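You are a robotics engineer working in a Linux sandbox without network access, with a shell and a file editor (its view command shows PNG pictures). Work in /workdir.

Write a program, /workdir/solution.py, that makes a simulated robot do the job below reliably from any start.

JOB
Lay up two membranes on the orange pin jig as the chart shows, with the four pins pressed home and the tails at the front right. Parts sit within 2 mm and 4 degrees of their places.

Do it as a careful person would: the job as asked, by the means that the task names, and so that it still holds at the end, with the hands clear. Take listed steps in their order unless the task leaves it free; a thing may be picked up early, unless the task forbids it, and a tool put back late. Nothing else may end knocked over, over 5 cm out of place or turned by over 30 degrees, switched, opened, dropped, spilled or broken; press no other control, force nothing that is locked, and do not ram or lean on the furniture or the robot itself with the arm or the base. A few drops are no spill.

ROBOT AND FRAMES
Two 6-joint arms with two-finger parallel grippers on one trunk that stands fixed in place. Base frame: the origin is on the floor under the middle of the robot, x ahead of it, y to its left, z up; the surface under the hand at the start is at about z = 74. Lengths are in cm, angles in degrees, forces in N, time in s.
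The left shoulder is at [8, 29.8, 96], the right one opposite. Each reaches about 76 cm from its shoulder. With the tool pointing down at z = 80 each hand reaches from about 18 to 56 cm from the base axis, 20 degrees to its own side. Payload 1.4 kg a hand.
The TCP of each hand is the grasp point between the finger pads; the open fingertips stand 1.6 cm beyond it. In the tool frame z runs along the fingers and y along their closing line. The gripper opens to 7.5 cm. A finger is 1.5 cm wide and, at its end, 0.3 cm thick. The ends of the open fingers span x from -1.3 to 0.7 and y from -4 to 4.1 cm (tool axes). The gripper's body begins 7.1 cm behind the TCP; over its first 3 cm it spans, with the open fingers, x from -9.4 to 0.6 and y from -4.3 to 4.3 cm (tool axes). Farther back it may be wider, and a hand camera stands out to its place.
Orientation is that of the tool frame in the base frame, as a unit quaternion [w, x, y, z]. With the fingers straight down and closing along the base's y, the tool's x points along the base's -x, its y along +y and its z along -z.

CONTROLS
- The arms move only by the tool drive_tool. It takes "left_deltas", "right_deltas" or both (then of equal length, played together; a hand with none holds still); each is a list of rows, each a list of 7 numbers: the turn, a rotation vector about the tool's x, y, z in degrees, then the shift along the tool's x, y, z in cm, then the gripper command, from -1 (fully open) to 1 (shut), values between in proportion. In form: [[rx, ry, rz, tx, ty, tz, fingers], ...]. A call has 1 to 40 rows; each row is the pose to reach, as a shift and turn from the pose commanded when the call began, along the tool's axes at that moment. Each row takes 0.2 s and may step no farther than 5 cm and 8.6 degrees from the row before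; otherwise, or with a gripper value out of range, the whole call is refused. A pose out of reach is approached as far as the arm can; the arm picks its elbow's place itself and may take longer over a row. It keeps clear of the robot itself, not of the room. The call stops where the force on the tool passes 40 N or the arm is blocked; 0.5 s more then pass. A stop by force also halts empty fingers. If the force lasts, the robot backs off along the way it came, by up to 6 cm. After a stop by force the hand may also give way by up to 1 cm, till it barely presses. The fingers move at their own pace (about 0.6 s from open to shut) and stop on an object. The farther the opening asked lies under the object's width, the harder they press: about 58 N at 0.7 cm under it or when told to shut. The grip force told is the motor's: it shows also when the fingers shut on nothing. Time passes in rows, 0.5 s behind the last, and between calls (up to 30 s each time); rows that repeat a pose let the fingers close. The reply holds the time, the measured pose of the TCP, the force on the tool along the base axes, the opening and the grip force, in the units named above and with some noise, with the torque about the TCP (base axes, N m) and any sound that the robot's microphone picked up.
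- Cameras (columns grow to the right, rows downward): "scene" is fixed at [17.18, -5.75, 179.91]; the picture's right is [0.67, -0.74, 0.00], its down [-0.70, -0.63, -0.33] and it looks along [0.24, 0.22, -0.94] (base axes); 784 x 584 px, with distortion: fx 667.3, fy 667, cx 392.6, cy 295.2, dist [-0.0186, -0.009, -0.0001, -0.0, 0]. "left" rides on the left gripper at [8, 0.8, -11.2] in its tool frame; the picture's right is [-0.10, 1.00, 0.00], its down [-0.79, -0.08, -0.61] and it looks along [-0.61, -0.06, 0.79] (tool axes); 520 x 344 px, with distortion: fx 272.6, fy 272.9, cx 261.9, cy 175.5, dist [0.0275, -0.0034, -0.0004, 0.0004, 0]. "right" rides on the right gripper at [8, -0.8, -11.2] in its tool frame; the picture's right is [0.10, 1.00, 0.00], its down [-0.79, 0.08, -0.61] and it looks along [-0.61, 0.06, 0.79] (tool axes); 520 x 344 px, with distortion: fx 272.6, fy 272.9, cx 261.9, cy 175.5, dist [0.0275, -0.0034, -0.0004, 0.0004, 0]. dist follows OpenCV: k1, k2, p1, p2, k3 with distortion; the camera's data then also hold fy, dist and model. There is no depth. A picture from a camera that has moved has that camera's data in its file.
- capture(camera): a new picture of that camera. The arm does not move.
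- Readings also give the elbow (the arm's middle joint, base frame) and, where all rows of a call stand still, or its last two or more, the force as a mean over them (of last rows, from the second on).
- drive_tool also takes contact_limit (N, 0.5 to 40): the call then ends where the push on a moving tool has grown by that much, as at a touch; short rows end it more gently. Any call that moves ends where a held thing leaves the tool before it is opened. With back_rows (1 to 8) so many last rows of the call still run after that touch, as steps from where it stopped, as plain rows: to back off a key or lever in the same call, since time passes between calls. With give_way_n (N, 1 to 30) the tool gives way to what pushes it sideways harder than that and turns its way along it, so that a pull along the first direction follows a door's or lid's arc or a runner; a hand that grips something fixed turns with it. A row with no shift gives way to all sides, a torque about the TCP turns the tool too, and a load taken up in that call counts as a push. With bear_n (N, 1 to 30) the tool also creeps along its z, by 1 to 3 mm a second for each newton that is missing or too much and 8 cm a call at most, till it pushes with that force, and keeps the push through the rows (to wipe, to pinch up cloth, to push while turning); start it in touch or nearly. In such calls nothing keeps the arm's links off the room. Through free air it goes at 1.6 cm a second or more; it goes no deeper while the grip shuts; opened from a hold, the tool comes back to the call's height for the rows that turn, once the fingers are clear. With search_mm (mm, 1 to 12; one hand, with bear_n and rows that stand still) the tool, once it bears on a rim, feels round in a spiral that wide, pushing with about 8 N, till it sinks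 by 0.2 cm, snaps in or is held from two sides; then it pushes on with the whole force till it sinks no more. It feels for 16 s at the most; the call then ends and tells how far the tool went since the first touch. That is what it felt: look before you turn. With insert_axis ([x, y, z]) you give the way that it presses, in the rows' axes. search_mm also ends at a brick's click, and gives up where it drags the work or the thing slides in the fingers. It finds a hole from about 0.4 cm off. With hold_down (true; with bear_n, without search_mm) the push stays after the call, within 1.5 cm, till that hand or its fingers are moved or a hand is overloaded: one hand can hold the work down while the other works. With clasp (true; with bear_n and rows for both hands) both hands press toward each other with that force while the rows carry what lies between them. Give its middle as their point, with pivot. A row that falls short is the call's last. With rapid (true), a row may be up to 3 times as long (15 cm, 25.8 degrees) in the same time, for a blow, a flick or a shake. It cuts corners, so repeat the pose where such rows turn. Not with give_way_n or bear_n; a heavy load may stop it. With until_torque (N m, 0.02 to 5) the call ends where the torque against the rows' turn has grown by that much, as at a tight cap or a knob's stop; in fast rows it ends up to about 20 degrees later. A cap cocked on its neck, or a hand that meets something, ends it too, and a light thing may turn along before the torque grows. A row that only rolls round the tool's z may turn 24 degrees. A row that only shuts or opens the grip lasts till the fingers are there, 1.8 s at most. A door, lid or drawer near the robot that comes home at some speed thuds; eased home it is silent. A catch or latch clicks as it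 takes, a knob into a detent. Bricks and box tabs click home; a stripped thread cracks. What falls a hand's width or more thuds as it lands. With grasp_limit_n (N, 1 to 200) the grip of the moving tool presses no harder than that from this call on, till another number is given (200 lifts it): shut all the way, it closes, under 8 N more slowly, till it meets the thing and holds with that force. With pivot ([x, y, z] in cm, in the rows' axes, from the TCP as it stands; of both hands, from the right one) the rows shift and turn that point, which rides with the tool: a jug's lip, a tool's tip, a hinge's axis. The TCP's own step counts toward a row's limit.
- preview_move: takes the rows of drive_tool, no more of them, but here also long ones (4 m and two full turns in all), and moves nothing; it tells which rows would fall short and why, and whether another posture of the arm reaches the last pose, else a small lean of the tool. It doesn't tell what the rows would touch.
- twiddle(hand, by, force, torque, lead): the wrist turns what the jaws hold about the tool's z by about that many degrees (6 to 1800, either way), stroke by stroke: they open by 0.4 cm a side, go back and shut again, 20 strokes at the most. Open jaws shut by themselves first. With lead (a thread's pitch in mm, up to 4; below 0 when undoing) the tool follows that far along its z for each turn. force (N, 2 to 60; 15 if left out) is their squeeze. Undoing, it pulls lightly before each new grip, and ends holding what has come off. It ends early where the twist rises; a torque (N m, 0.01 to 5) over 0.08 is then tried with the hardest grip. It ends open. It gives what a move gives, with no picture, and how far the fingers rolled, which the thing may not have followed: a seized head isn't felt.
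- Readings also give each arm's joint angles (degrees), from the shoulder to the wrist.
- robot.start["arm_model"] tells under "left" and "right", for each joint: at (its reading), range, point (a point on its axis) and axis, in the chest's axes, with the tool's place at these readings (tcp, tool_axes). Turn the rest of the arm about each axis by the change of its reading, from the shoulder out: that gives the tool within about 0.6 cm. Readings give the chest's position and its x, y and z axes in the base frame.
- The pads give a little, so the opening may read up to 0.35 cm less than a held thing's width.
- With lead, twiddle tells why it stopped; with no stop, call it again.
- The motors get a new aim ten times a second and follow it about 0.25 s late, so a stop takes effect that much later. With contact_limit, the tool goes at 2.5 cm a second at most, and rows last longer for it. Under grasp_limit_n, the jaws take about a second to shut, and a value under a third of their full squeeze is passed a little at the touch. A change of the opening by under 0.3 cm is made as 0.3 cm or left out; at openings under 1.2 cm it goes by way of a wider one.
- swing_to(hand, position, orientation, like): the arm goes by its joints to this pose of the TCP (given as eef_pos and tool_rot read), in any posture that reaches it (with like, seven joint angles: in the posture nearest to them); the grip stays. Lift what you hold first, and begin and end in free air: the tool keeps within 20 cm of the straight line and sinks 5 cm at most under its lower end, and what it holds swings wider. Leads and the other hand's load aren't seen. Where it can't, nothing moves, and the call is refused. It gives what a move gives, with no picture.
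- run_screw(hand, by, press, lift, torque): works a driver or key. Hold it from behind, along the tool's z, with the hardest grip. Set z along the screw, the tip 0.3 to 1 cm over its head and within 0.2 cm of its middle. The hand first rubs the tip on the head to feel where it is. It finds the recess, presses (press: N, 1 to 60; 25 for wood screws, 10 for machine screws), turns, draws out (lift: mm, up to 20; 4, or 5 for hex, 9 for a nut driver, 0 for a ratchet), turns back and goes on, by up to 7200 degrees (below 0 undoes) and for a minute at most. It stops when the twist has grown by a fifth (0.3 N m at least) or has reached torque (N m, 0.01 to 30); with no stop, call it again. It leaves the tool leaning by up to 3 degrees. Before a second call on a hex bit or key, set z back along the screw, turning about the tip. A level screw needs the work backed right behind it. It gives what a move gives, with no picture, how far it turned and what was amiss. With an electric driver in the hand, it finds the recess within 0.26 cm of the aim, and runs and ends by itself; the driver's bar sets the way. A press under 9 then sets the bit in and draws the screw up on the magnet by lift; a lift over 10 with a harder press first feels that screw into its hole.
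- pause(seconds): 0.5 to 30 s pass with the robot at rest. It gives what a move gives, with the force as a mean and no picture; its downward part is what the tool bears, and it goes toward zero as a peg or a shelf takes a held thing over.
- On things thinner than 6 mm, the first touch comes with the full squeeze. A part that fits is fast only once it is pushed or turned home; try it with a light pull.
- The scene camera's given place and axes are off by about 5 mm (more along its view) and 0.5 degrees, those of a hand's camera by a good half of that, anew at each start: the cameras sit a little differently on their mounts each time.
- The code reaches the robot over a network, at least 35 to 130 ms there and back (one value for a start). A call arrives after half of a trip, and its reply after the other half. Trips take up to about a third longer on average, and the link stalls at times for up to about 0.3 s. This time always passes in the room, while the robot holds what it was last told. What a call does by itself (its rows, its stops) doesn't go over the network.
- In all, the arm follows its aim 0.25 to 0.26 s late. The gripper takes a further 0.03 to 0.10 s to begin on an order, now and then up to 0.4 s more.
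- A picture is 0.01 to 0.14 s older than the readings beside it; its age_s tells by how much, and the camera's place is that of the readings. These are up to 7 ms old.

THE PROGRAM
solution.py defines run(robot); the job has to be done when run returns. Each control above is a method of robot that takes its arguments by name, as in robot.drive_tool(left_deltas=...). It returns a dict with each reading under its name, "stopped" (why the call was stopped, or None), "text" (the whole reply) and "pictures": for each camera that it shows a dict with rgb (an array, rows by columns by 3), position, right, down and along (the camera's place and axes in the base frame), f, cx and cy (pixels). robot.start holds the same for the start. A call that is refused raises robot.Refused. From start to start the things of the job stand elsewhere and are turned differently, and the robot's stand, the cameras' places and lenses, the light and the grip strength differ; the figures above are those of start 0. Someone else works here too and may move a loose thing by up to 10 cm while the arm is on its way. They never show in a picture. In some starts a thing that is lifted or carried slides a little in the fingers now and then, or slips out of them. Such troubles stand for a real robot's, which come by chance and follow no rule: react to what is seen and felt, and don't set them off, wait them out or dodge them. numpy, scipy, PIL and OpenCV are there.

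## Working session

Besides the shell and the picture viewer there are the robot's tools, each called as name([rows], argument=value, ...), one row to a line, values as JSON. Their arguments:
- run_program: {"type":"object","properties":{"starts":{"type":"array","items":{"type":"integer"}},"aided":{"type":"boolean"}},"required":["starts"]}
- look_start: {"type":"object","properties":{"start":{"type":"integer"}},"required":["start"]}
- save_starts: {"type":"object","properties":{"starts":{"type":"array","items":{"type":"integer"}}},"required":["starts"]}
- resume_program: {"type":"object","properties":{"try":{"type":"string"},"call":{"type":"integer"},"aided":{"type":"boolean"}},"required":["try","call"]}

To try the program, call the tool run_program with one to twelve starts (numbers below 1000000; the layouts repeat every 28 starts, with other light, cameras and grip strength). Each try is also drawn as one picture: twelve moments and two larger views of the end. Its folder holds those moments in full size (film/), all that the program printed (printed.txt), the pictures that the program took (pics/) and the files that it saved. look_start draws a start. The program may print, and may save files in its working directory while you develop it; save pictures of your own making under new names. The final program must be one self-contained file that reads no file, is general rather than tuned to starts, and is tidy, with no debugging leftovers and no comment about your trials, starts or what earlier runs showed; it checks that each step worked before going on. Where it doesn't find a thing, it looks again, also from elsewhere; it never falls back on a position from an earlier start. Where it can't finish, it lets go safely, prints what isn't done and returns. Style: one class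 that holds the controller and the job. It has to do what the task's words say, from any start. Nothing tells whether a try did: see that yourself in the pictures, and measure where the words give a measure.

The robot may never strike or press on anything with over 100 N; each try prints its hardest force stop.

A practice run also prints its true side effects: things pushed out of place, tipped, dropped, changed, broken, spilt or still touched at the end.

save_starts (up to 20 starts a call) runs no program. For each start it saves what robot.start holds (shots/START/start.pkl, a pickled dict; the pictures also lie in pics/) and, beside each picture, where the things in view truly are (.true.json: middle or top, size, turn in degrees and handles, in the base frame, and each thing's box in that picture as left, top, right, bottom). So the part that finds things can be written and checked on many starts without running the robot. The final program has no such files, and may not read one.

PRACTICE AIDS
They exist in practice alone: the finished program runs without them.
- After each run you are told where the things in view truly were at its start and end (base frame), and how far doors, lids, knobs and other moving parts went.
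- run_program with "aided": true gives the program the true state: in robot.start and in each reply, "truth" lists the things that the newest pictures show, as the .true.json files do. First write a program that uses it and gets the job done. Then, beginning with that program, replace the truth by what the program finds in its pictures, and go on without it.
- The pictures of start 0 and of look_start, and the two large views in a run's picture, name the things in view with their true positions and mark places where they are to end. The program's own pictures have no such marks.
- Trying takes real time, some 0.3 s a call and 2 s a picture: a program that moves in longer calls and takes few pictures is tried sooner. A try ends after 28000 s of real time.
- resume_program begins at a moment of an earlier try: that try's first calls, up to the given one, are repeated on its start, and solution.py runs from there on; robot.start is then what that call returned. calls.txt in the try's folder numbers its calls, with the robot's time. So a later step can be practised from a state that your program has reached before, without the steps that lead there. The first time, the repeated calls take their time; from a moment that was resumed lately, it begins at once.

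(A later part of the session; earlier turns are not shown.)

```bash
cd /workdir && ls && cat p1_vision.py
```

```text
__pycache__
core.py
dev.py
kin.py
mont.py
p1_vision.py
p2_arm.py
pics
runs
shots
solution.py
start0
sum.py
t1.py
t2.py
t3.py
t4.py
t5.py
t6.py
t7.py
vis0.py
vis1.py
"""Lay up two keypad membranes on the pin jig.

Lengths are in cm and angles in degrees.  Poses are 4 x 4 matrices.  A part's own frame lies in
its top face: x along it toward the tails, y toward the pin holes, z up.
"""
import itertools
from types import SimpleNamespace

import cv2
import numpy as np
from numpy.linalg import inv, norm
from scipy import fft
from scipy.spatial.transform import Rotation

TABLE_Z = 74.0
PLATE_Z = 75.2                          # top of the jig and of the pin block
REST_Z = 76.05                          # a film on its rest
HALVES = ((-1.2, -4.2), (-1.2, 4.2))    # middles of the two lay-ups on the jig
HOLES = ((-7.9, 1.3), (7.9, 1.3))       # pin holes of a film
SOCKETS = (-5.1, -1.7, 1.7, 5.1)        # pin places along the block
LAYERS = ("green", "white", "clear")
PIN_LENGTH, PIN_RADIUS, PIN_DEPTH = 3.0, 0.4, 1.0
FILM_WIDTH = 5.6
OPEN = 7.5


# ---------------------------------------------------------------- poses

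def pose(rotation=None, position=(0, 0, 0)):
    matrix = np.eye(4)
    if rotation is not None:
        matrix[:3, :3] = rotation
    matrix[:3, 3] = position
    return matrix


def shift(x=0.0, y=0.0, z=0.0):
    return pose(None, (x, y, z))


def turn(x=0.0, y=0.0, z=0.0):
    """The pose turned by this rotation vector."""
    return pose(cv2.Rodrigues(np.radians([x, y, z]))[0])


def level(x, y, z, yaw):
    return shift(x, y, z) @ turn(z=yaw)


def rotation_vector(matrix):
    return Rotation.from_matrix(matrix[:3, :3]).as_rotvec(degrees=True)


def yaw_of(matrix):
    return float(np.degrees(np.arctan2(matrix[1, 0], matrix[0, 0])))


def tilt_of(matrix):
    return float(np.degrees(np.arccos(np.clip(matrix[2, 2], -1, 1))))


def wrap(angle):
    return (angle + 180) % 360 - 180


def apply(matrix, points):
    return np.asarray(points, float) @ matrix[:3, :3].T + matrix[:3, 3]


def upright(matrix):
    """The nearest proper rotation."""
    left, _, right = np.linalg.svd(matrix)
    return left @ right


# ---------------------------------------------------------------- edge models of the parts
# A model is a table of edge points: x, y, the normal toward the brighter side, and a group.

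OUTLINE, DOTS, MARKS = 0, 1, 2


def circle_edges(x, y, radius, bright, group, count=6):
    angle = (np.arange(count) + 0.5) * 2 * np.pi / count
    out = np.c_[np.cos(angle), np.sin(angle)]
    return np.c_[[x, y] + radius * out, -out if bright else out, np.full(count, group)]


def line_edges(start, end, group, step=0.6):
    """An edge that has its brighter side on the left."""
    start, end = np.array(start, float), np.array(end, float)
    length = norm(end - start)
    count = max(2, round(length / step))
    along = (end - start) / length
    points = start + np.outer((np.arange(count) + 0.5) / count, end - start)
    return np.c_[points, np.tile([-along[1], along[0], group], (count, 1))]


def box_edges(x0, x1, y0, y1, bright, group, step=0.6):
    corners = [(x0, y0), (x1, y0), (x1, y1), (x0, y1)][::1 if bright else -1]
    return np.vstack([line_edges(corners[i - 1], corners[i], group, step) for i in range(4)])


def dot_edges(x, y, radius, bright):
    return np.vstack([circle_edges(x + 1.9 * i, y + 1.7 * j, radius, bright, DOTS)
                      for i in range(-3, 4) for j in (-1, 0, 1)])


def film_model(kind):
    sides = [((-8.7, -2.8), (8.3, -2.8)), ((8.7, 2.8), (-8.7, 2.8)), ((-9, 2.5), (-9, -2.5))]
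    if kind == "white":
        sides += [((9, -2.3), (9, 2.5))]
    else:
        sides += [((9, -0.4), (9, 2.5)), ((9.2, -2.4), (12.7, -2.4)), ((12.7, -0.6), (9.2, -0.6)),
                  ((12.8, -2.3), (12.8, -0.7))]
    parts = [line_edges(a, b, OUTLINE) for a, b in sides]
    parts += [dot_edges(0, 0, 0.4, False) if kind == "white" else dot_edges(0, 0, 0.27, True)]
    parts += [circle_edges(x, y, 0.6, False, MARKS, 16) for x, y in HOLES]
    return np.vstack(parts)


def jig_model():
    parts = [line_edges((-12.5, -8.8), (12.5, -8.8), OUTLINE), line_edges((12.5, 8.8), (-12.5, 8.8), OUTLINE)]
    for low, high in ((-8.4, -4.4), (-1.3, 4.0), (7.1, 8.4)):
        parts += [line_edges((13, low), (13, high), OUTLINE, 0.4), line_edges((-13, high), (-13, low), OUTLINE, 0.4)]
    for x, y in HALVES:
        parts += [dot_edges(x, y, 0.23, False)]
        for x0, x1, y0, y1 in ((9.6, 12, -2.5, -0.5), (-10.1, -9.3, 0.6, 1.8), (-10.1, -9.3, -2.2, -1),
                               (-4.6, -3.4, -3.8, -3.1)):
            parts += [box_edges(x + x0, x + x1, y + y0, y + y1, False, MARKS, 0.35)]
    return np.vstack(parts)


MODELS = {"jig": jig_model(), "block": box_edges(-7, 7, -2, 2, True, OUTLINE, 0.35),
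          **{kind: film_model(kind) for kind in LAYERS}}


# ---------------------------------------------------------------- pictures

def make_view(picture):
    """A picture with its lens, its camera's pose as read, and its brightness gradients."""
    rgb = np.asarray(picture["rgb"])[..., :3].astype(np.float32)
    grey = cv2.GaussianBlur(rgb @ np.float32([0.4, 0.4, 0.2]), (0, 0), 0.7)
    scale = 1 / (8 * (cv2.GaussianBlur(grey, (0, 0), 3) + 25))
    axes = np.array([picture["right"], picture["down"], picture["along"]], float).T
    dist = np.zeros(5) if picture.get("dist") is None else np.array(picture["dist"], float)
    return SimpleNamespace(
        rgb=rgb, grey=grey, pose=pose(upright(axes), picture["position"]), dist=dist,
        focal=np.array([picture["f"], picture.get("fy", picture["f"])]),
        centre=np.array([picture["cx"], picture["cy"]]), hidden=np.zeros(grey.shape, np.uint8),
        gradient=np.dstack([cv2.Sobel(grey, -1, 1, 0) * scale, cv2.Sobel(grey, -1, 0, 1) * scale]))


def project(view, points):
    """Pixels of points that are given in the camera's frame."""
    depth = np.maximum(points[..., 2], 0.1)
    x, y = np.clip(points[..., 0] / depth, -1.8, 1.8), np.clip(points[..., 1] / depth, -1.8, 1.8)
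    k1, k2, p1, p2, _ = view.dist
    r2 = x * x + y * y
    gain = 1 + r2 * (k1 + k2 * r2)
    bent = np.stack([x * gain + 2 * p1 * x * y + p2 * (r2 + 2 * x * x),
                     y * gain + 2 * p2 * x * y + p1 * (r2 + 2 * y * y)], -1)
    return bent * view.focal + view.centre


def rays(view, pixels):
    """Directions in the camera's frame, with z = 1."""
    lens = np.array([[view.focal[0], 0, view.centre[0]], [0, view.focal[1], view.centre[1]], [0, 0, 1]])
    flat = cv2.undistortPoints(np.asarray(pixels, float).reshape(-1, 1, 2), lens, view.dist)[:, 0]
    return np.c_[flat, np.ones(len(flat))]


def sample(image, pixels):
    pixels = np.asarray(pixels, np.float32)
    grid = pixels if pixels.ndim == 3 else pixels[None]
    values = cv2.remap(image, grid[..., 0], grid[..., 1], cv2.INTER_LINEAR, borderMode=cv2.BORDER_REPLICATE)
    return values if pixels.ndim == 3 else values[0]


def in_sight(view, pixels, margin=2):
    rows, columns = view.grey.shape
    inside = ((pixels >= margin) & (pixels <= (columns - 1 - margin, rows - 1 - margin))).all(-1)
    return inside & (sample(view.hidden, pixels) == 0)


def hide(view, frame, points, margin=3):
    """Mark the outline of these points (of a frame given in the camera's) as hidden."""
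    hull = cv2.convexHull(np.round(project(view, apply(frame, points))).astype(np.int32))
    cv2.fillConvexPoly(view.hidden, hull, 255)
    cv2.polylines(view.hidden, [hull], True, 255, 2 * margin + 1)


def hide_fingers(view, tool, width):
    for side in (-1, 1):
        for piece in (((0.5, 0, 1.6), (0.5, 0.25, 1.6), (-0.6, 0, 1.6), (0.5, 0.85, -1.6), (-9.4, 0, -7.1)),
                      ((0.5, 0, -1.6), (0.5, 0.85, -1.6), (0.5, 2.4, -5), (0.5, 2.7, -6.3), (0.5, 2.4, -9),
                       (-9.4, 0, -7.1))):
            hide(view, tool, [(x, side * (width / 2 + y), z) for x, y, z in piece])
    hide(view, tool, [(0.5, y, z) for y in (-4.5, 4.5) for z in (-6.3, -9.5)])


def plane_pixels(view, plane, half, density):
    """Pixels of a square grid in a plane (given in the camera's frame)."""
    xs, ys = (np.arange(-round(h * density), round(h * density) + 1) / density for h in half)
    x, y = np.meshgrid(xs, ys)
    return project(view, apply(plane, np.dstack([x, y, 0 * x])))


def colour_at(view, frame, points):
    """The median colour at those of the points that can be seen, or None."""
    pixels = project(view, apply(frame, points))
    pixels = pixels[in_sight(view, pixels)]
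    return np.median(sample(view.rgb, pixels), axis=0) if len(pixels) else None


def edge_matches(view, points, across, reach):
    """For each edge point: its pixel, its normal, and how far along that the picture's edge lies."""
    pixels = project(view, points)
    steps = project(view, points + 0.05 * across[0]) - pixels
    tangent = project(view, points + 0.05 * across[1]) - pixels
    normal = tangent[:, ::-1] * (1, -1) / (norm(tangent, axis=1)[:, None] + 1e-9)
    per_cm = (steps * normal).sum(1) / 0.05
    normal *= np.sign(per_cm)[:, None]
    span = np.maximum(reach * abs(per_cm), 2.0)
    places = np.linspace(-1, 1, 25)
    gradient = sample(view.gradient, pixels[:, None] + (span[:, None] * places)[..., None] * normal[:, None])
    rise = (gradient * normal[:, None]).sum(-1)
    middle = rise[:, 1:-1]
    peak = (middle >= rise[:, :-2]) & (middle > rise[:, 2:]) & (middle > 0.7 * norm(gradient[:, 1:-1], axis=-1))
    merit = peak * np.sqrt(np.maximum(middle, 0)) * np.exp(-places[1:-1] ** 2)
    best, rows = merit.argmax(1), np.arange(len(points))
    before, at, after = rise[rows, best], rise[rows, best + 1], rise[rows, best + 2]
    fine = (after - before) / np.maximum(2 * (2 * at - before - after), 1e-9)
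    offset = (places[best + 1] + np.clip(fine, -0.5, 0.5) * (places[1] - places[0])) * span
    strength = np.where(peak[rows, best], at, 0)
    return pixels, normal, offset, strength, span


def track(view, frame, model, tilt=5.0, height=1.0, reaches=(0.6, 0.4, 0.25, 0.15)):
    """Fit a model's pose (in the camera's frame) to the edges near it.

    `tilt` and `height` tell how far the given plane may be off."""
    flat = np.zeros((len(model), 1))
    points, outward = np.c_[model[:, :2], flat], np.c_[model[:, 2:4], flat]
    sideways = np.cross([0, 0, 1], outward)
    stiffness = np.diag(1 / np.array([np.radians(tilt), np.radians(tilt), 0.2, 2, 2, height]) ** 2)
    moved = np.zeros(6)
    for reach in reaches + reaches[-1:]:
        across = (outward @ frame[:3, :3].T, sideways @ frame[:3, :3].T)
        pixels, normal, offset, strength, span = edge_matches(view, apply(frame, points), across, reach)
        seen = in_sight(view, pixels)
        found = seen & (strength > 0.008)
        if found.sum() < 10:
            return None
        inside = apply(frame, points[found])
        pull = normal[found] * view.focal / inside[:, 2:]
        slope = np.c_[pull, -(pull * inside[:, :2]).sum(1) / inside[:, 2]] @ frame[:3, :3]
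        jacobian = np.c_[np.cross(points[found], slope), slope]
        trust = np.clip(strength[found] / 0.03, 0, 1) / 0.5 ** 2
        step, weight = np.zeros(6), trust
        for softness in (0.8, 0.4, 0.25, 0.18):
            miss = offset[found] - jacobian @ step
            weight = trust / (1 + (miss / (softness * span[found])) ** 2) ** 2
            information = jacobian.T @ (weight[:, None] * jacobian)
            step = np.linalg.solve(information + stiffness, jacobian.T @ (weight * offset[found]) - stiffness @ moved)
        moved += step
        frame = frame @ pose(cv2.Rodrigues(step[:3])[0], step[3:])
    hit = found & (abs(offset) < 1.0)
    share = [hit[model[:, 4] == group].sum() / max(1, (seen & (model[:, 4] == group)).sum())
             for group in (OUTLINE, DOTS, MARKS)]
    worth = np.where(model[:, 4] == MARKS, 2, 1)
    return SimpleNamespace(frame=frame, hit=hit, seen=seen, share=share, information=information,
                           fit=hit.sum() / seen.sum(), score=float(worth @ (1.7 * hit - 0.7 * seen)))


def search(view, plane, model, radius, yaws, count=3, density=4):
    """The best few rough poses of a model in a plane, within `radius` (x, y) of the plane's origin."""
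    size = norm(model[:, :2], axis=1).max()
    half = np.array(radius, float) + size + 1
    pixels = plane_pixels(view, plane, half, 2 * density)
    grey = cv2.GaussianBlur(np.log(sample(view.grey, pixels) + 25), (0, 0), 1.2)[::2, ::2]
    field = (cv2.Sobel(grey, -1, 1, 0) + 1j * cv2.Sobel(grey, -1, 0, 1)) / 8
    field *= in_sight(view, pixels[::2, ::2]) / (abs(field) + 0.03)
    shape = [fft.next_fast_len(n) for n in grey.shape]
    spectrum = fft.fft2(field.astype(np.complex64), shape)
    waves = np.add.outer(fft.fftfreq(shape[0]) ** 2, fft.fftfreq(shape[1]) ** 2)
    spectrum *= np.exp(-2 * (np.pi * 0.7) ** 2 * waves).astype(np.float32)
    middle = np.array(grey.shape[::-1]) // 2
    low = middle - np.round(np.array(radius) * density).astype(int)
    window = (slice(low[1], 2 * middle[1] - low[1] + 1), slice(low[0], 2 * middle[0] - low[0] + 1))
    scores = []
    for yaw in yaws:
        spin = np.exp(1j * np.radians(yaw))
        places = (model[:, 0] + 1j * model[:, 1]) * spin * density
        template = np.zeros(shape, np.complex64)
        np.add.at(template, (np.round(places.imag).astype(int), np.round(places.real).astype(int)),
                  (model[:, 2] + 1j * model[:, 3]) * spin)
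        scores.append(fft.ifft2(spectrum * np.conj(fft.fft2(template))).real[window])
    scores = np.array(scores) / len(model)
    results = []
    for _ in range(count):
        index, row, column = np.unravel_index(scores.argmax(), scores.shape)
        x, y = (low + (column, row) - middle) / density
        results.append((float(scores[index, row, column]), plane @ level(x, y, 0, yaws[index])))
        alike = abs(wrap(np.array(yaws) - yaws[index])) < 15
        scores[alike, max(0, row - density):row + density + 1, max(0, column - density):column + density + 1] = -1
    return results


def kind_fits(view, frame, kind):
    """Whether the colour of a fitted part is that of its kind."""
    if kind == "block":
        points = [(x, y, 0) for x in np.linspace(-6.4, 6.4, 9) for y in (-1.5, 1.5)]
    elif kind == "jig":
        points = [(x, y, 0) for x in np.linspace(-12, 12, 13) for y in (-8.3, 0, 8)]
    else:
        points = [(x, y, 0) for x in np.arange(-4.75, 5, 1.9) for y in (-0.85, 0.85)]
    colour = colour_at(view, frame, points)
    if colour is None:
        return False
    red, green, blue = colour + 5
    if kind == "jig":
        return red > 1.25 * green and red > 1.4 * blue
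    if kind == "green":
        return green > 1.3 * red
    return green < 1.3 * red and (kind != "block" or (red < 1.35 * blue and green > 80))
```

```bash
cd /workdir && cat p2_arm.py && cat dev.py && cat t3.py && cat t7.py && cat solution.py && cat vis0.py && cat mont.py
```

```text
# ---------------------------------------------------------------- the arms

DOWN = turn(y=180)      # fingers straight down, the camera toward -x


def arm_geometry(model, chest):
    """Link lengths and joint ranges of one arm, from its model."""
    used = [0, 1, 3, 4, 5, 6]
    base, shoulder, elbow, wrist, _, roll = np.array(model["point"], float)[used]
    axes, reading = np.array(model["axis"], float)[used], np.array(model["at"], float)[used]
    tool = pose(upright(np.array(model["tool_axes"], float).T), model["tcp"])
    side = np.array(model["point"], float)[5]
    centre = roll + axes[5] * ((side - roll) @ axes[5])
    upper, fore = elbow - shoulder, wrist - elbow
    bend = np.degrees(np.arccos(upper @ fore / norm(upper) / norm(fore)))
    return SimpleNamespace(
        base=np.r_[base[:2], shoulder[2]] + chest, sign=np.sign(axes[0][2]), shoulder=norm((shoulder - base)[:2]),
        upper=norm(upper), fore=norm(fore), kink=reading[2] - bend, drop=norm(centre - wrist),
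        centre=apply(inv(tool), centre), ranges=np.array(model["range"], float)[used])


def joints_for(arm, tool):
    """Joint angles for a tool pose, and the slack (degrees) to the nearest limit or full stretch."""
    centre = apply(tool, arm.centre) - arm.base
    heading = np.degrees(np.arctan2(centre[1], centre[0]))
    local = turn(z=-heading) @ tool
    pitch = np.arctan2(local[0, 2], -local[2, 2])
    sideways = np.degrees(np.arcsin(np.clip(local[1, 2], -1, 1)))
    roll = yaw_of(inv(turn(y=-np.degrees(pitch)) @ turn(x=sideways) @ DOWN) @ local)
    out = norm(centre[:2]) - arm.shoulder - arm.drop * np.sin(pitch)
    up = centre[2] + arm.drop * np.cos(pitch)
    cosine = (out ** 2 + up ** 2 - arm.upper ** 2 - arm.fore ** 2) / (2 * arm.upper * arm.fore)
    bend = np.arccos(np.clip(cosine, -1, 1))
    lean = np.degrees(np.arctan2(out, up) - np.arctan2(arm.fore * np.sin(bend), arm.upper + arm.fore * np.cos(bend)))
    elbow = np.degrees(bend) + arm.kink
    angles = np.array([arm.sign * heading, lean, elbow, 180 - lean - elbow - np.degrees(pitch),
                       90 - arm.sign * sideways, arm.sign * roll])
    stretch = np.degrees(bend) - 15 - 200 * max(cosine - 1, 0)
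    return angles, min(stretch, (angles - arm.ranges[:, 0]).min(), (arm.ranges[:, 1] - angles).min())


def grip_pose(x, z, heading, pitch=0.0, roll=0.0):
    """A tool pose whose fingertips stand at (x, 0, z) of a part.

    The camera looks along `heading`; a positive `pitch` points the fingers that way too, and
    `roll` leans the tool about the part's x."""
    return shift(x, 0, z) @ turn(x=roll) @ turn(z=heading) @ turn(y=-pitch) @ DOWN @ shift(z=-1.6)
import numpy as np, pickle, os, sys
from scipy.spatial.transform import Rotation as Rot
np.set_printoptions(precision=2,suppress=True,linewidth=200)
def tool(yaw,tilt=0,roll=0):
    return Rot.from_euler('z',yaw,degrees=True).as_matrix()@np.diag([-1,1,-1.])@Rot.from_euler('y',tilt,degrees=True).as_matrix()@Rot.from_euler('x',roll,degrees=True).as_matrix()
def quat(R):
    q=Rot.from_matrix(R).as_quat(); return [float(q[3]),float(q[0]),float(q[1]),float(q[2])]
def mat(q): return Rot.from_quat(list(q[1:])+[q[0]]).as_matrix()
class Dev:
    def __init__(s,robot):
        s.robot=robot; s.log=[('start',{},robot.start)]; s.r=robot.start; s.truth=robot.start.get('truth')
    def call(s,name,**k):
        try: r=getattr(s.robot,name)(**k)
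        except s.robot.Refused as e:
            print('REFUSED',name,e); return None
        s.log.append((name,k,r))
        if 'left_eef_pos' in r: s.r=r
        if r.get('stopped'): print(len(s.log)-1,'stopped',r['stopped'])
        return r
    def swing(s,h,p,R,**k): return s.call('swing_to',hand=h,position=[float(v) for v in p],orientation=quat(R),**k)
    def cap(s,c): return s.call('capture',camera=c)
    def look(s,h,target,dist,yaw,tilt,roll=0):
        R=tool(yaw,tilt,roll); cam=np.array([8,0,-11.2]); al=np.array([-.42,0,.907])
        p=np.array(target)-R@(cam+dist*al)
        if s.swing(h,p,R): print('look',len(s.log),p); return s.cap(h)
    def save(s): pickle.dump(s.log,open('log.pkl','wb'))
import sys,time,json,pickle
from core import *
from PIL import Image
np.set_printoptions(precision=2,suppress=True,linewidth=200)
NAMES={'pin jig':'jig','pin block':'block','green keypad film':'green','white spacer film':'white','clear keypad film':'clear'}
def truth(s):
    T={}
    for c in ['scene','left','right']:
        for t in json.load(open(f'shots/{s}/pics/000_{c}.true.json'))['things']:
            if t['name'] in NAMES: T[(t['name'],tuple(t['centre']))]=t
    return [(NAMES[t['name']],tpose(t)) for t in T.values()]
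def tpose(t):
    k=NAMES[t['name']]; W=level(*t['centre'][:2],t['foot_top_z'][1]-(.05 if k in LAYERS else 0),t['yaw'])
    return W@shift(-1.9) if k in('green','clear') else W
def toolpose(r,h):
    q=r[h+'_tool_rot']; return pose(Rotation.from_quat(list(q[1:])+[q[0]]).as_matrix(),r[h+'_eef_pos'])
def draw(view,fits,scale=2):
    im=cv2.resize(view.rgb.astype(np.uint8),None,fx=scale,fy=scale,interpolation=cv2.INTER_CUBIC)
    for f,m in fits:
        uv=project(view,apply(f.frame,np.c_[m[:,:2],np.zeros(len(m))]))
        for u,h,s in zip(uv,f.hit,f.seen):
            if s: cv2.circle(im,tuple(int(round((a+.5)*scale-.5)) for a in u),1,(0,255,255) if h else (255,0,255),-1)
    return im
if __name__=='__main__':
  for s in range(0,28):
    d=pickle.load(open(f'shots/{s}/start.pkl','rb')); T=truth(s)
    for h in ['left','right']:
        v=make_view(d['pictures'][h]); hide_fingers(v,inv(v.pose)@toolpose(d,h),7.5)
        for k,W in T:
            M=inv(v.pose)@W; m=MODELS[k]
            vis=in_sight(v,project(v,apply(M,np.c_[m[:,:2],np.zeros(len(m))]))).mean()
            if vis<.7 or k not in('jig','green'): continue
            t=time.time(); c=[]
            for a in(-3,0,3):
              for b in (-3,0,3):
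                C=v.pose.copy(); C[:3,:3]=turn(a,b)[:3,:3]@C[:3,:3]
                c+=search(v,inv(C)@W,m,(5,5),np.arange(-9,10,3.),2)
            c.sort(key=lambda x:-x[0]); fs=[f for f in (track(v,M,m) for _,M in c[:5]) if f]
            f=max(fs,key=lambda f:f.score); C=W@inv(f.frame)
            E=C@inv(v.pose); tp=toolpose(d,h)[:3,3]
            print(s,h[0],k,'%.2f %.2f'%(c[0][0],f.fit),np.array(f.share),'tcp',apply(E,tp)-tp,'rot',rotation_vector(E),'%.1fs'%(time.time()-t))
from t3 import *
st=pickle.load(open('shots/0/start.pkl','rb'))
A={h:arm_geometry(st['arm_model'][h],np.array(st['chest position'])) for h in('left','right')}
def slack(h,T): return min(joints_for(A[h],T)[1],joints_for(A[h],shift(z=3)@T)[1])
C=sorted([(abs(p)/10*(1 if p>0 else .8)+abs(r)/4+abs(x)/4,x,hd,p,r) for x in(-5,-3,0,3,5) for hd in(0,180) for p in(-30,-20,-10,0,10,20,30,40) for r in(0,5,10,15,20)])
def plan(h,F,D):
    for c,x,hd,p,r in C:
        if slack(h,D@grip_pose(x,1,hd,p,r))>4:
            for r0 in (0,5,10):
                if slack(h,F@grip_pose(x,-.6,hd,p,r0))>4: return f'{h[0]}:x{x} h{hd} p{p} r{r0}/{r}'
    return h[0]+':--'
for s in range(28):
    T=truth(s); J=[W for k,W in T if k=='jig'][0]; B=[W for k,W in T if k=='block'][0]
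    hs=sorted([J@shift(*h) for h in HALVES],key=lambda W:W[0,3])
    L=max([W for k,W in T if k in LAYERS and W[1,3]>J[1,3]],key=lambda W:W[0,3]); R=max([W for k,W in T if k in LAYERS and W[1,3]<J[1,3]],key=lambda W:W[0,3])
    print(s,J[:2,3],'| L>far',plan('left',L,hs[1]),'| L>near',plan('left',L,hs[0]),'| R>near',plan('right',R,hs[0]),'| R>far',plan('right',R,hs[1]),'| R>blk',plan('right',R,B),'blk>near',plan('left',B,hs[0]))
import sys; sys.path.insert(0,'/workdir')
from dev import *
def run(robot):
    sys.stdout=open('out.txt','w')
    d=Dev(robot)
    T={t['name']:t for t in robot.start['truth']}
    d.swing('right',[25,-40,100],tool(0))
    j=np.array(T['pin jig']['centre'])
    h='left'
    for yaw,tilt,roll in [(0,0,0),(0,-25,0),(0,15,0),(-45,0,0),(-90,0,0),(-90,-25,0),(-90,0,12),(-45,-20,0),(40,0,0),(80,0,0),(80,20,0),(0,0,0)]:
        d.look(h,j+[0,0,.6],22,yaw,tilt,roll)
    d.swing(h,j+[3,0,7],tool(0)); d.cap(h)
    for ax in (3,4,5):
        for s in (.1,.1,.1,.3,-.1,-.1,-.1,-.3):
            row=[0,0,0,0,0,0,-1]; row[ax]=s
            d.call('drive_tool',left_deltas=[row]); d.cap(h)
    for ax in (0,1,2):
        for s in (1,1,-1,-1):
            row=[0,0,0,0,0,0,-1]; row[ax]=s
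            d.call('drive_tool',left_deltas=[row]); d.cap(h)
    d.call('pause',seconds=2); d.cap(h)
    d.save()
import numpy as np,cv2,json,pickle
from PIL import Image
from scipy.spatial.transform import Rotation as Rot
np.set_printoptions(precision=2,suppress=True,linewidth=200)
def loadpic(path):
    j=json.load(open(path[:-4]+'.json')); j['rgb']=np.array(Image.open(path).convert('RGB')); return j
def camof(p):
    R=np.array([p['right'],p['down'],p['along']]).T; u,_,v=np.linalg.svd(R)
    return u@v,np.array(p['position'],float),np.array([[p['f'],0,p['cx']],[0,p['fy'],p['cy']],[0,0,1]]),np.array(p['dist'],float)
def proj(P,R,t,K,D):
    c=(P-t)@R; x=c[...,0]/c[...,2]; y=c[...,1]/c[...,2]; r2=x*x+y*y; k=1+D[0]*r2+D[1]*r2*r2
    xd=x*k+2*D[2]*x*y+D[3]*(r2+2*x*x); yd=y*k+D[2]*(r2+2*y*y)+2*D[3]*x*y
    return np.stack([K[0,0]*xd+K[0,2],K[1,1]*yd+K[1,2]],-1)
def rect(p,c,yaw,hw,hh,res,cam=None):
    R,t,K,D=cam or camof(p)
    u,v=np.meshgrid(np.arange(-hw,hw+1e-6,1/res),np.arange(hh,-hh-1e-6,-1/res))
    a=np.radians(yaw); P=np.stack([c[0]+u*np.cos(a)-v*np.sin(a),c[1]+u*np.sin(a)+v*np.cos(a),0*u+c[2]],-1)
    uv=proj(P,R,t,K,D).astype(np.float32)
    return cv2.remap(p['rgb'],uv[...,0],uv[...,1],cv2.INTER_CUBIC)
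def grid(im,hw,hh,res,step=1):
    im=im.copy()
    for x in np.arange(-int(hw),int(hw)+1,step):
        X=int((x+hw)*res); cv2.line(im,(X,0),(X,8),(255,255,0)); cv2.putText(im,str(x),(X-6,20),0,.4,(255,255,0))
        for y in np.arange(-int(hh),int(hh)+1,step):
            Y=int((hh-y)*res); im[max(0,Y-1):Y+1,max(0,X-1):X+1]=(0,255,255)
    for y in np.arange(-int(hh),int(hh)+1,step): cv2.putText(im,str(y),(0,int((hh-y)*res)+4),0,.4,(255,255,0))
    return im
import sys
from PIL import Image
def mont(files,out,cols=3,scale=1.0):
    ims=[Image.open(f).convert('RGB') for f in files]
    w=int(max(i.width for i in ims)*scale);h=int(max(i.height for i in ims)*scale)
    M=Image.new('RGB',(w*cols,h*((len(ims)+cols-1)//cols)))
    for k,i in enumerate(ims): M.paste(i.resize((int(i.width*scale),int(i.height*scale)),Image.LANCZOS),(w*(k%cols),h*(k//cols)))
    M.save(out)
if __name__=='__main__': mont(sys.argv[4:],sys.argv[1],int(sys.argv[2]),float(sys.argv[3]))
```

View /workdir/start0/pics/000_scene.png

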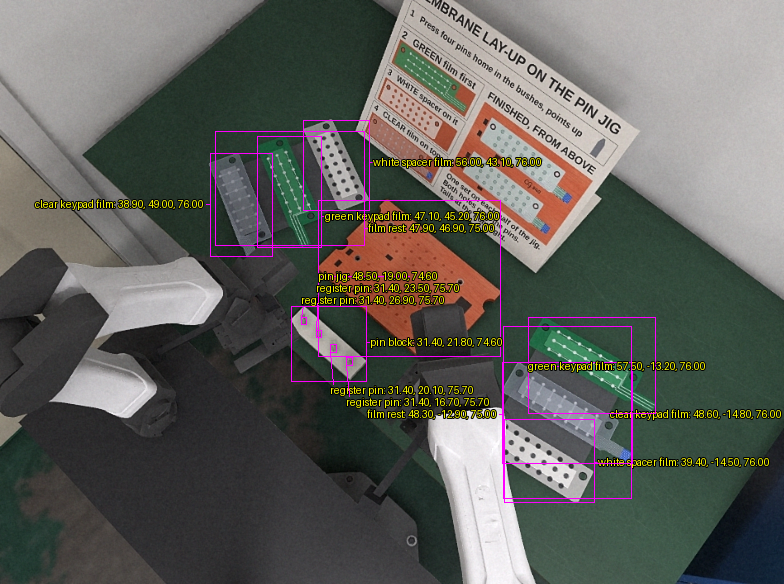

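```bash
cd /workdir && ls pics runs runs/*/ | head -80; python3 mont.py pics/m_turned.png 2 1.2 shots/2/pics/000_scene.png shots/25/pics/000_scene.png; cat shots/2/pics/000_scene.true.json | head -c 3000
```

```text
pics:
a.png
b.png
h.png
m0.png
m12.png
m18.png
m24.png
m6.png
s0.png
s0_chart.png

runs:
003_start2
004_start25
005_start16
006_start8
007_start3

runs/003_start2/:
pics

runs/004_start25/:
pics

runs/005_start16/:
calls.txt
film
film.png
pics
printed.txt
solution.py

runs/006_start8/:
calls.txt
film
film.png
log.pkl
pics
printed.txt
solution.py

runs/007_start3/:
calls.txt
film
film.png
log.pkl
out.txt
pics
printed.txt
solution.py
{"time_s": 0.0, "things": [{"name": "pin jig", "centre": [52.9, 2.2, 74.6], "size": [26.0, 17.6, 1.2], "yaw": 103.0, "tilt": 0, "foot_top_z": [74.0, 75.2], "box": [383, 241, 542, 331]}, {"name": "clear keypad film", "centre": [37.5, 29.6, 76.0], "size": [21.8, 5.6, 0.1], "yaw": -83.0, "tilt": 0, "foot_top_z": [76.0, 76.1], "box": [306, 193, 361, 246]}, {"name": "green keypad film", "centre": [46.4, 30.6, 76.0], "size": [21.8, 5.6, 0.1], "yaw": -83.0, "tilt": 0, "foot_top_z": [76.0, 76.1], "box": [338, 183, 395, 234]}, {"name": "white spacer film", "centre": [55.2, 33.6, 76.0], "size": [18.0, 5.6, 0.1], "yaw": -83.0, "tilt": 0, "foot_top_z": [76.0, 76.1], "box": [373, 173, 419, 204]}, {"name": "white spacer film", "centre": [33.4, -27.0, 76.0], "size": [18.0, 5.6, 0.1], "yaw": -83.0, "tilt": 0, "foot_top_z": [76.0, 76.1], "box": [389, 361, 484, 445]}, {"name": "clear keypad film", "centre": [42.6, -27.8, 76.0], "size": [21.8, 5.6, 0.1], "yaw": -83.0, "tilt": 0, "foot_top_z": [76.0, 76.1], "box": [438, 342, 533, 439]}, {"name": "green keypad film", "centre": [51.5, -26.7, 76.0], "size": [21.8, 5.6, 0.1], "yaw": -83.0, "tilt": 0, "foot_top_z":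 [76.0, 76.1], "box": [483, 325, 579, 415]}, {"name": "register pin", "centre": [32.2, 10.4, 75.7], "size": [0.8, 0.8, 3.0], "yaw": -82.0, "tilt": 0, "foot_top_z": [74.2, 77.2], "box": [338, 266, 343, 277]}, {"name": "register pin", "centre": [32.7, 7.1, 75.7], "size": [0.8, 0.8, 3.0], "yaw": -82.0, "tilt": 0, "foot_top_z": [74.2, 77.2], "box": [347, 276, 352, 286]}, {"name": "register pin", "centre": [33.2, 3.7, 75.7], "size": [0.8, 0.8, 3.0], "yaw": -82.0, "tilt": 0, "foot_top_z": [74.2, 77.2], "box": [356, 285, 361, 296]}, {"name": "register pin", "centre": [36.8, -9.1, 75.5], "size": [0.8, 0.8, 3.0], "yaw": -173.0, "tilt": 0, "foot_top_z": [74.0, 77.0], "box": [404, 321, 409, 337]}, {"name": "pin block", "centre": [32.9, 5.4, 74.6], "size": [14.0, 4.0, 1.2], "yaw": -82.0, "tilt": 0, "foot_top_z": [74.0, 75.2], "box": [327, 268, 384, 318]}, {"name": "film rest", "centre": [42.3, -25.9, 75.0], "size": [15.0, 23.0, 2.0], "yaw": -83.0, "tilt": 0, "foot_top_z": [74.0, 76.0], "box": [395, 335, 570, 448]}, {"name": "film rest", "centre": [46.2, 32.5, 75.0], "size": [15.0, 23.0, 2.0], "yaw": -83.0, "tilt": 0, "foot_top_z": [74.0, 76.0], "box": [304, 179, 414, 242]}]}
```

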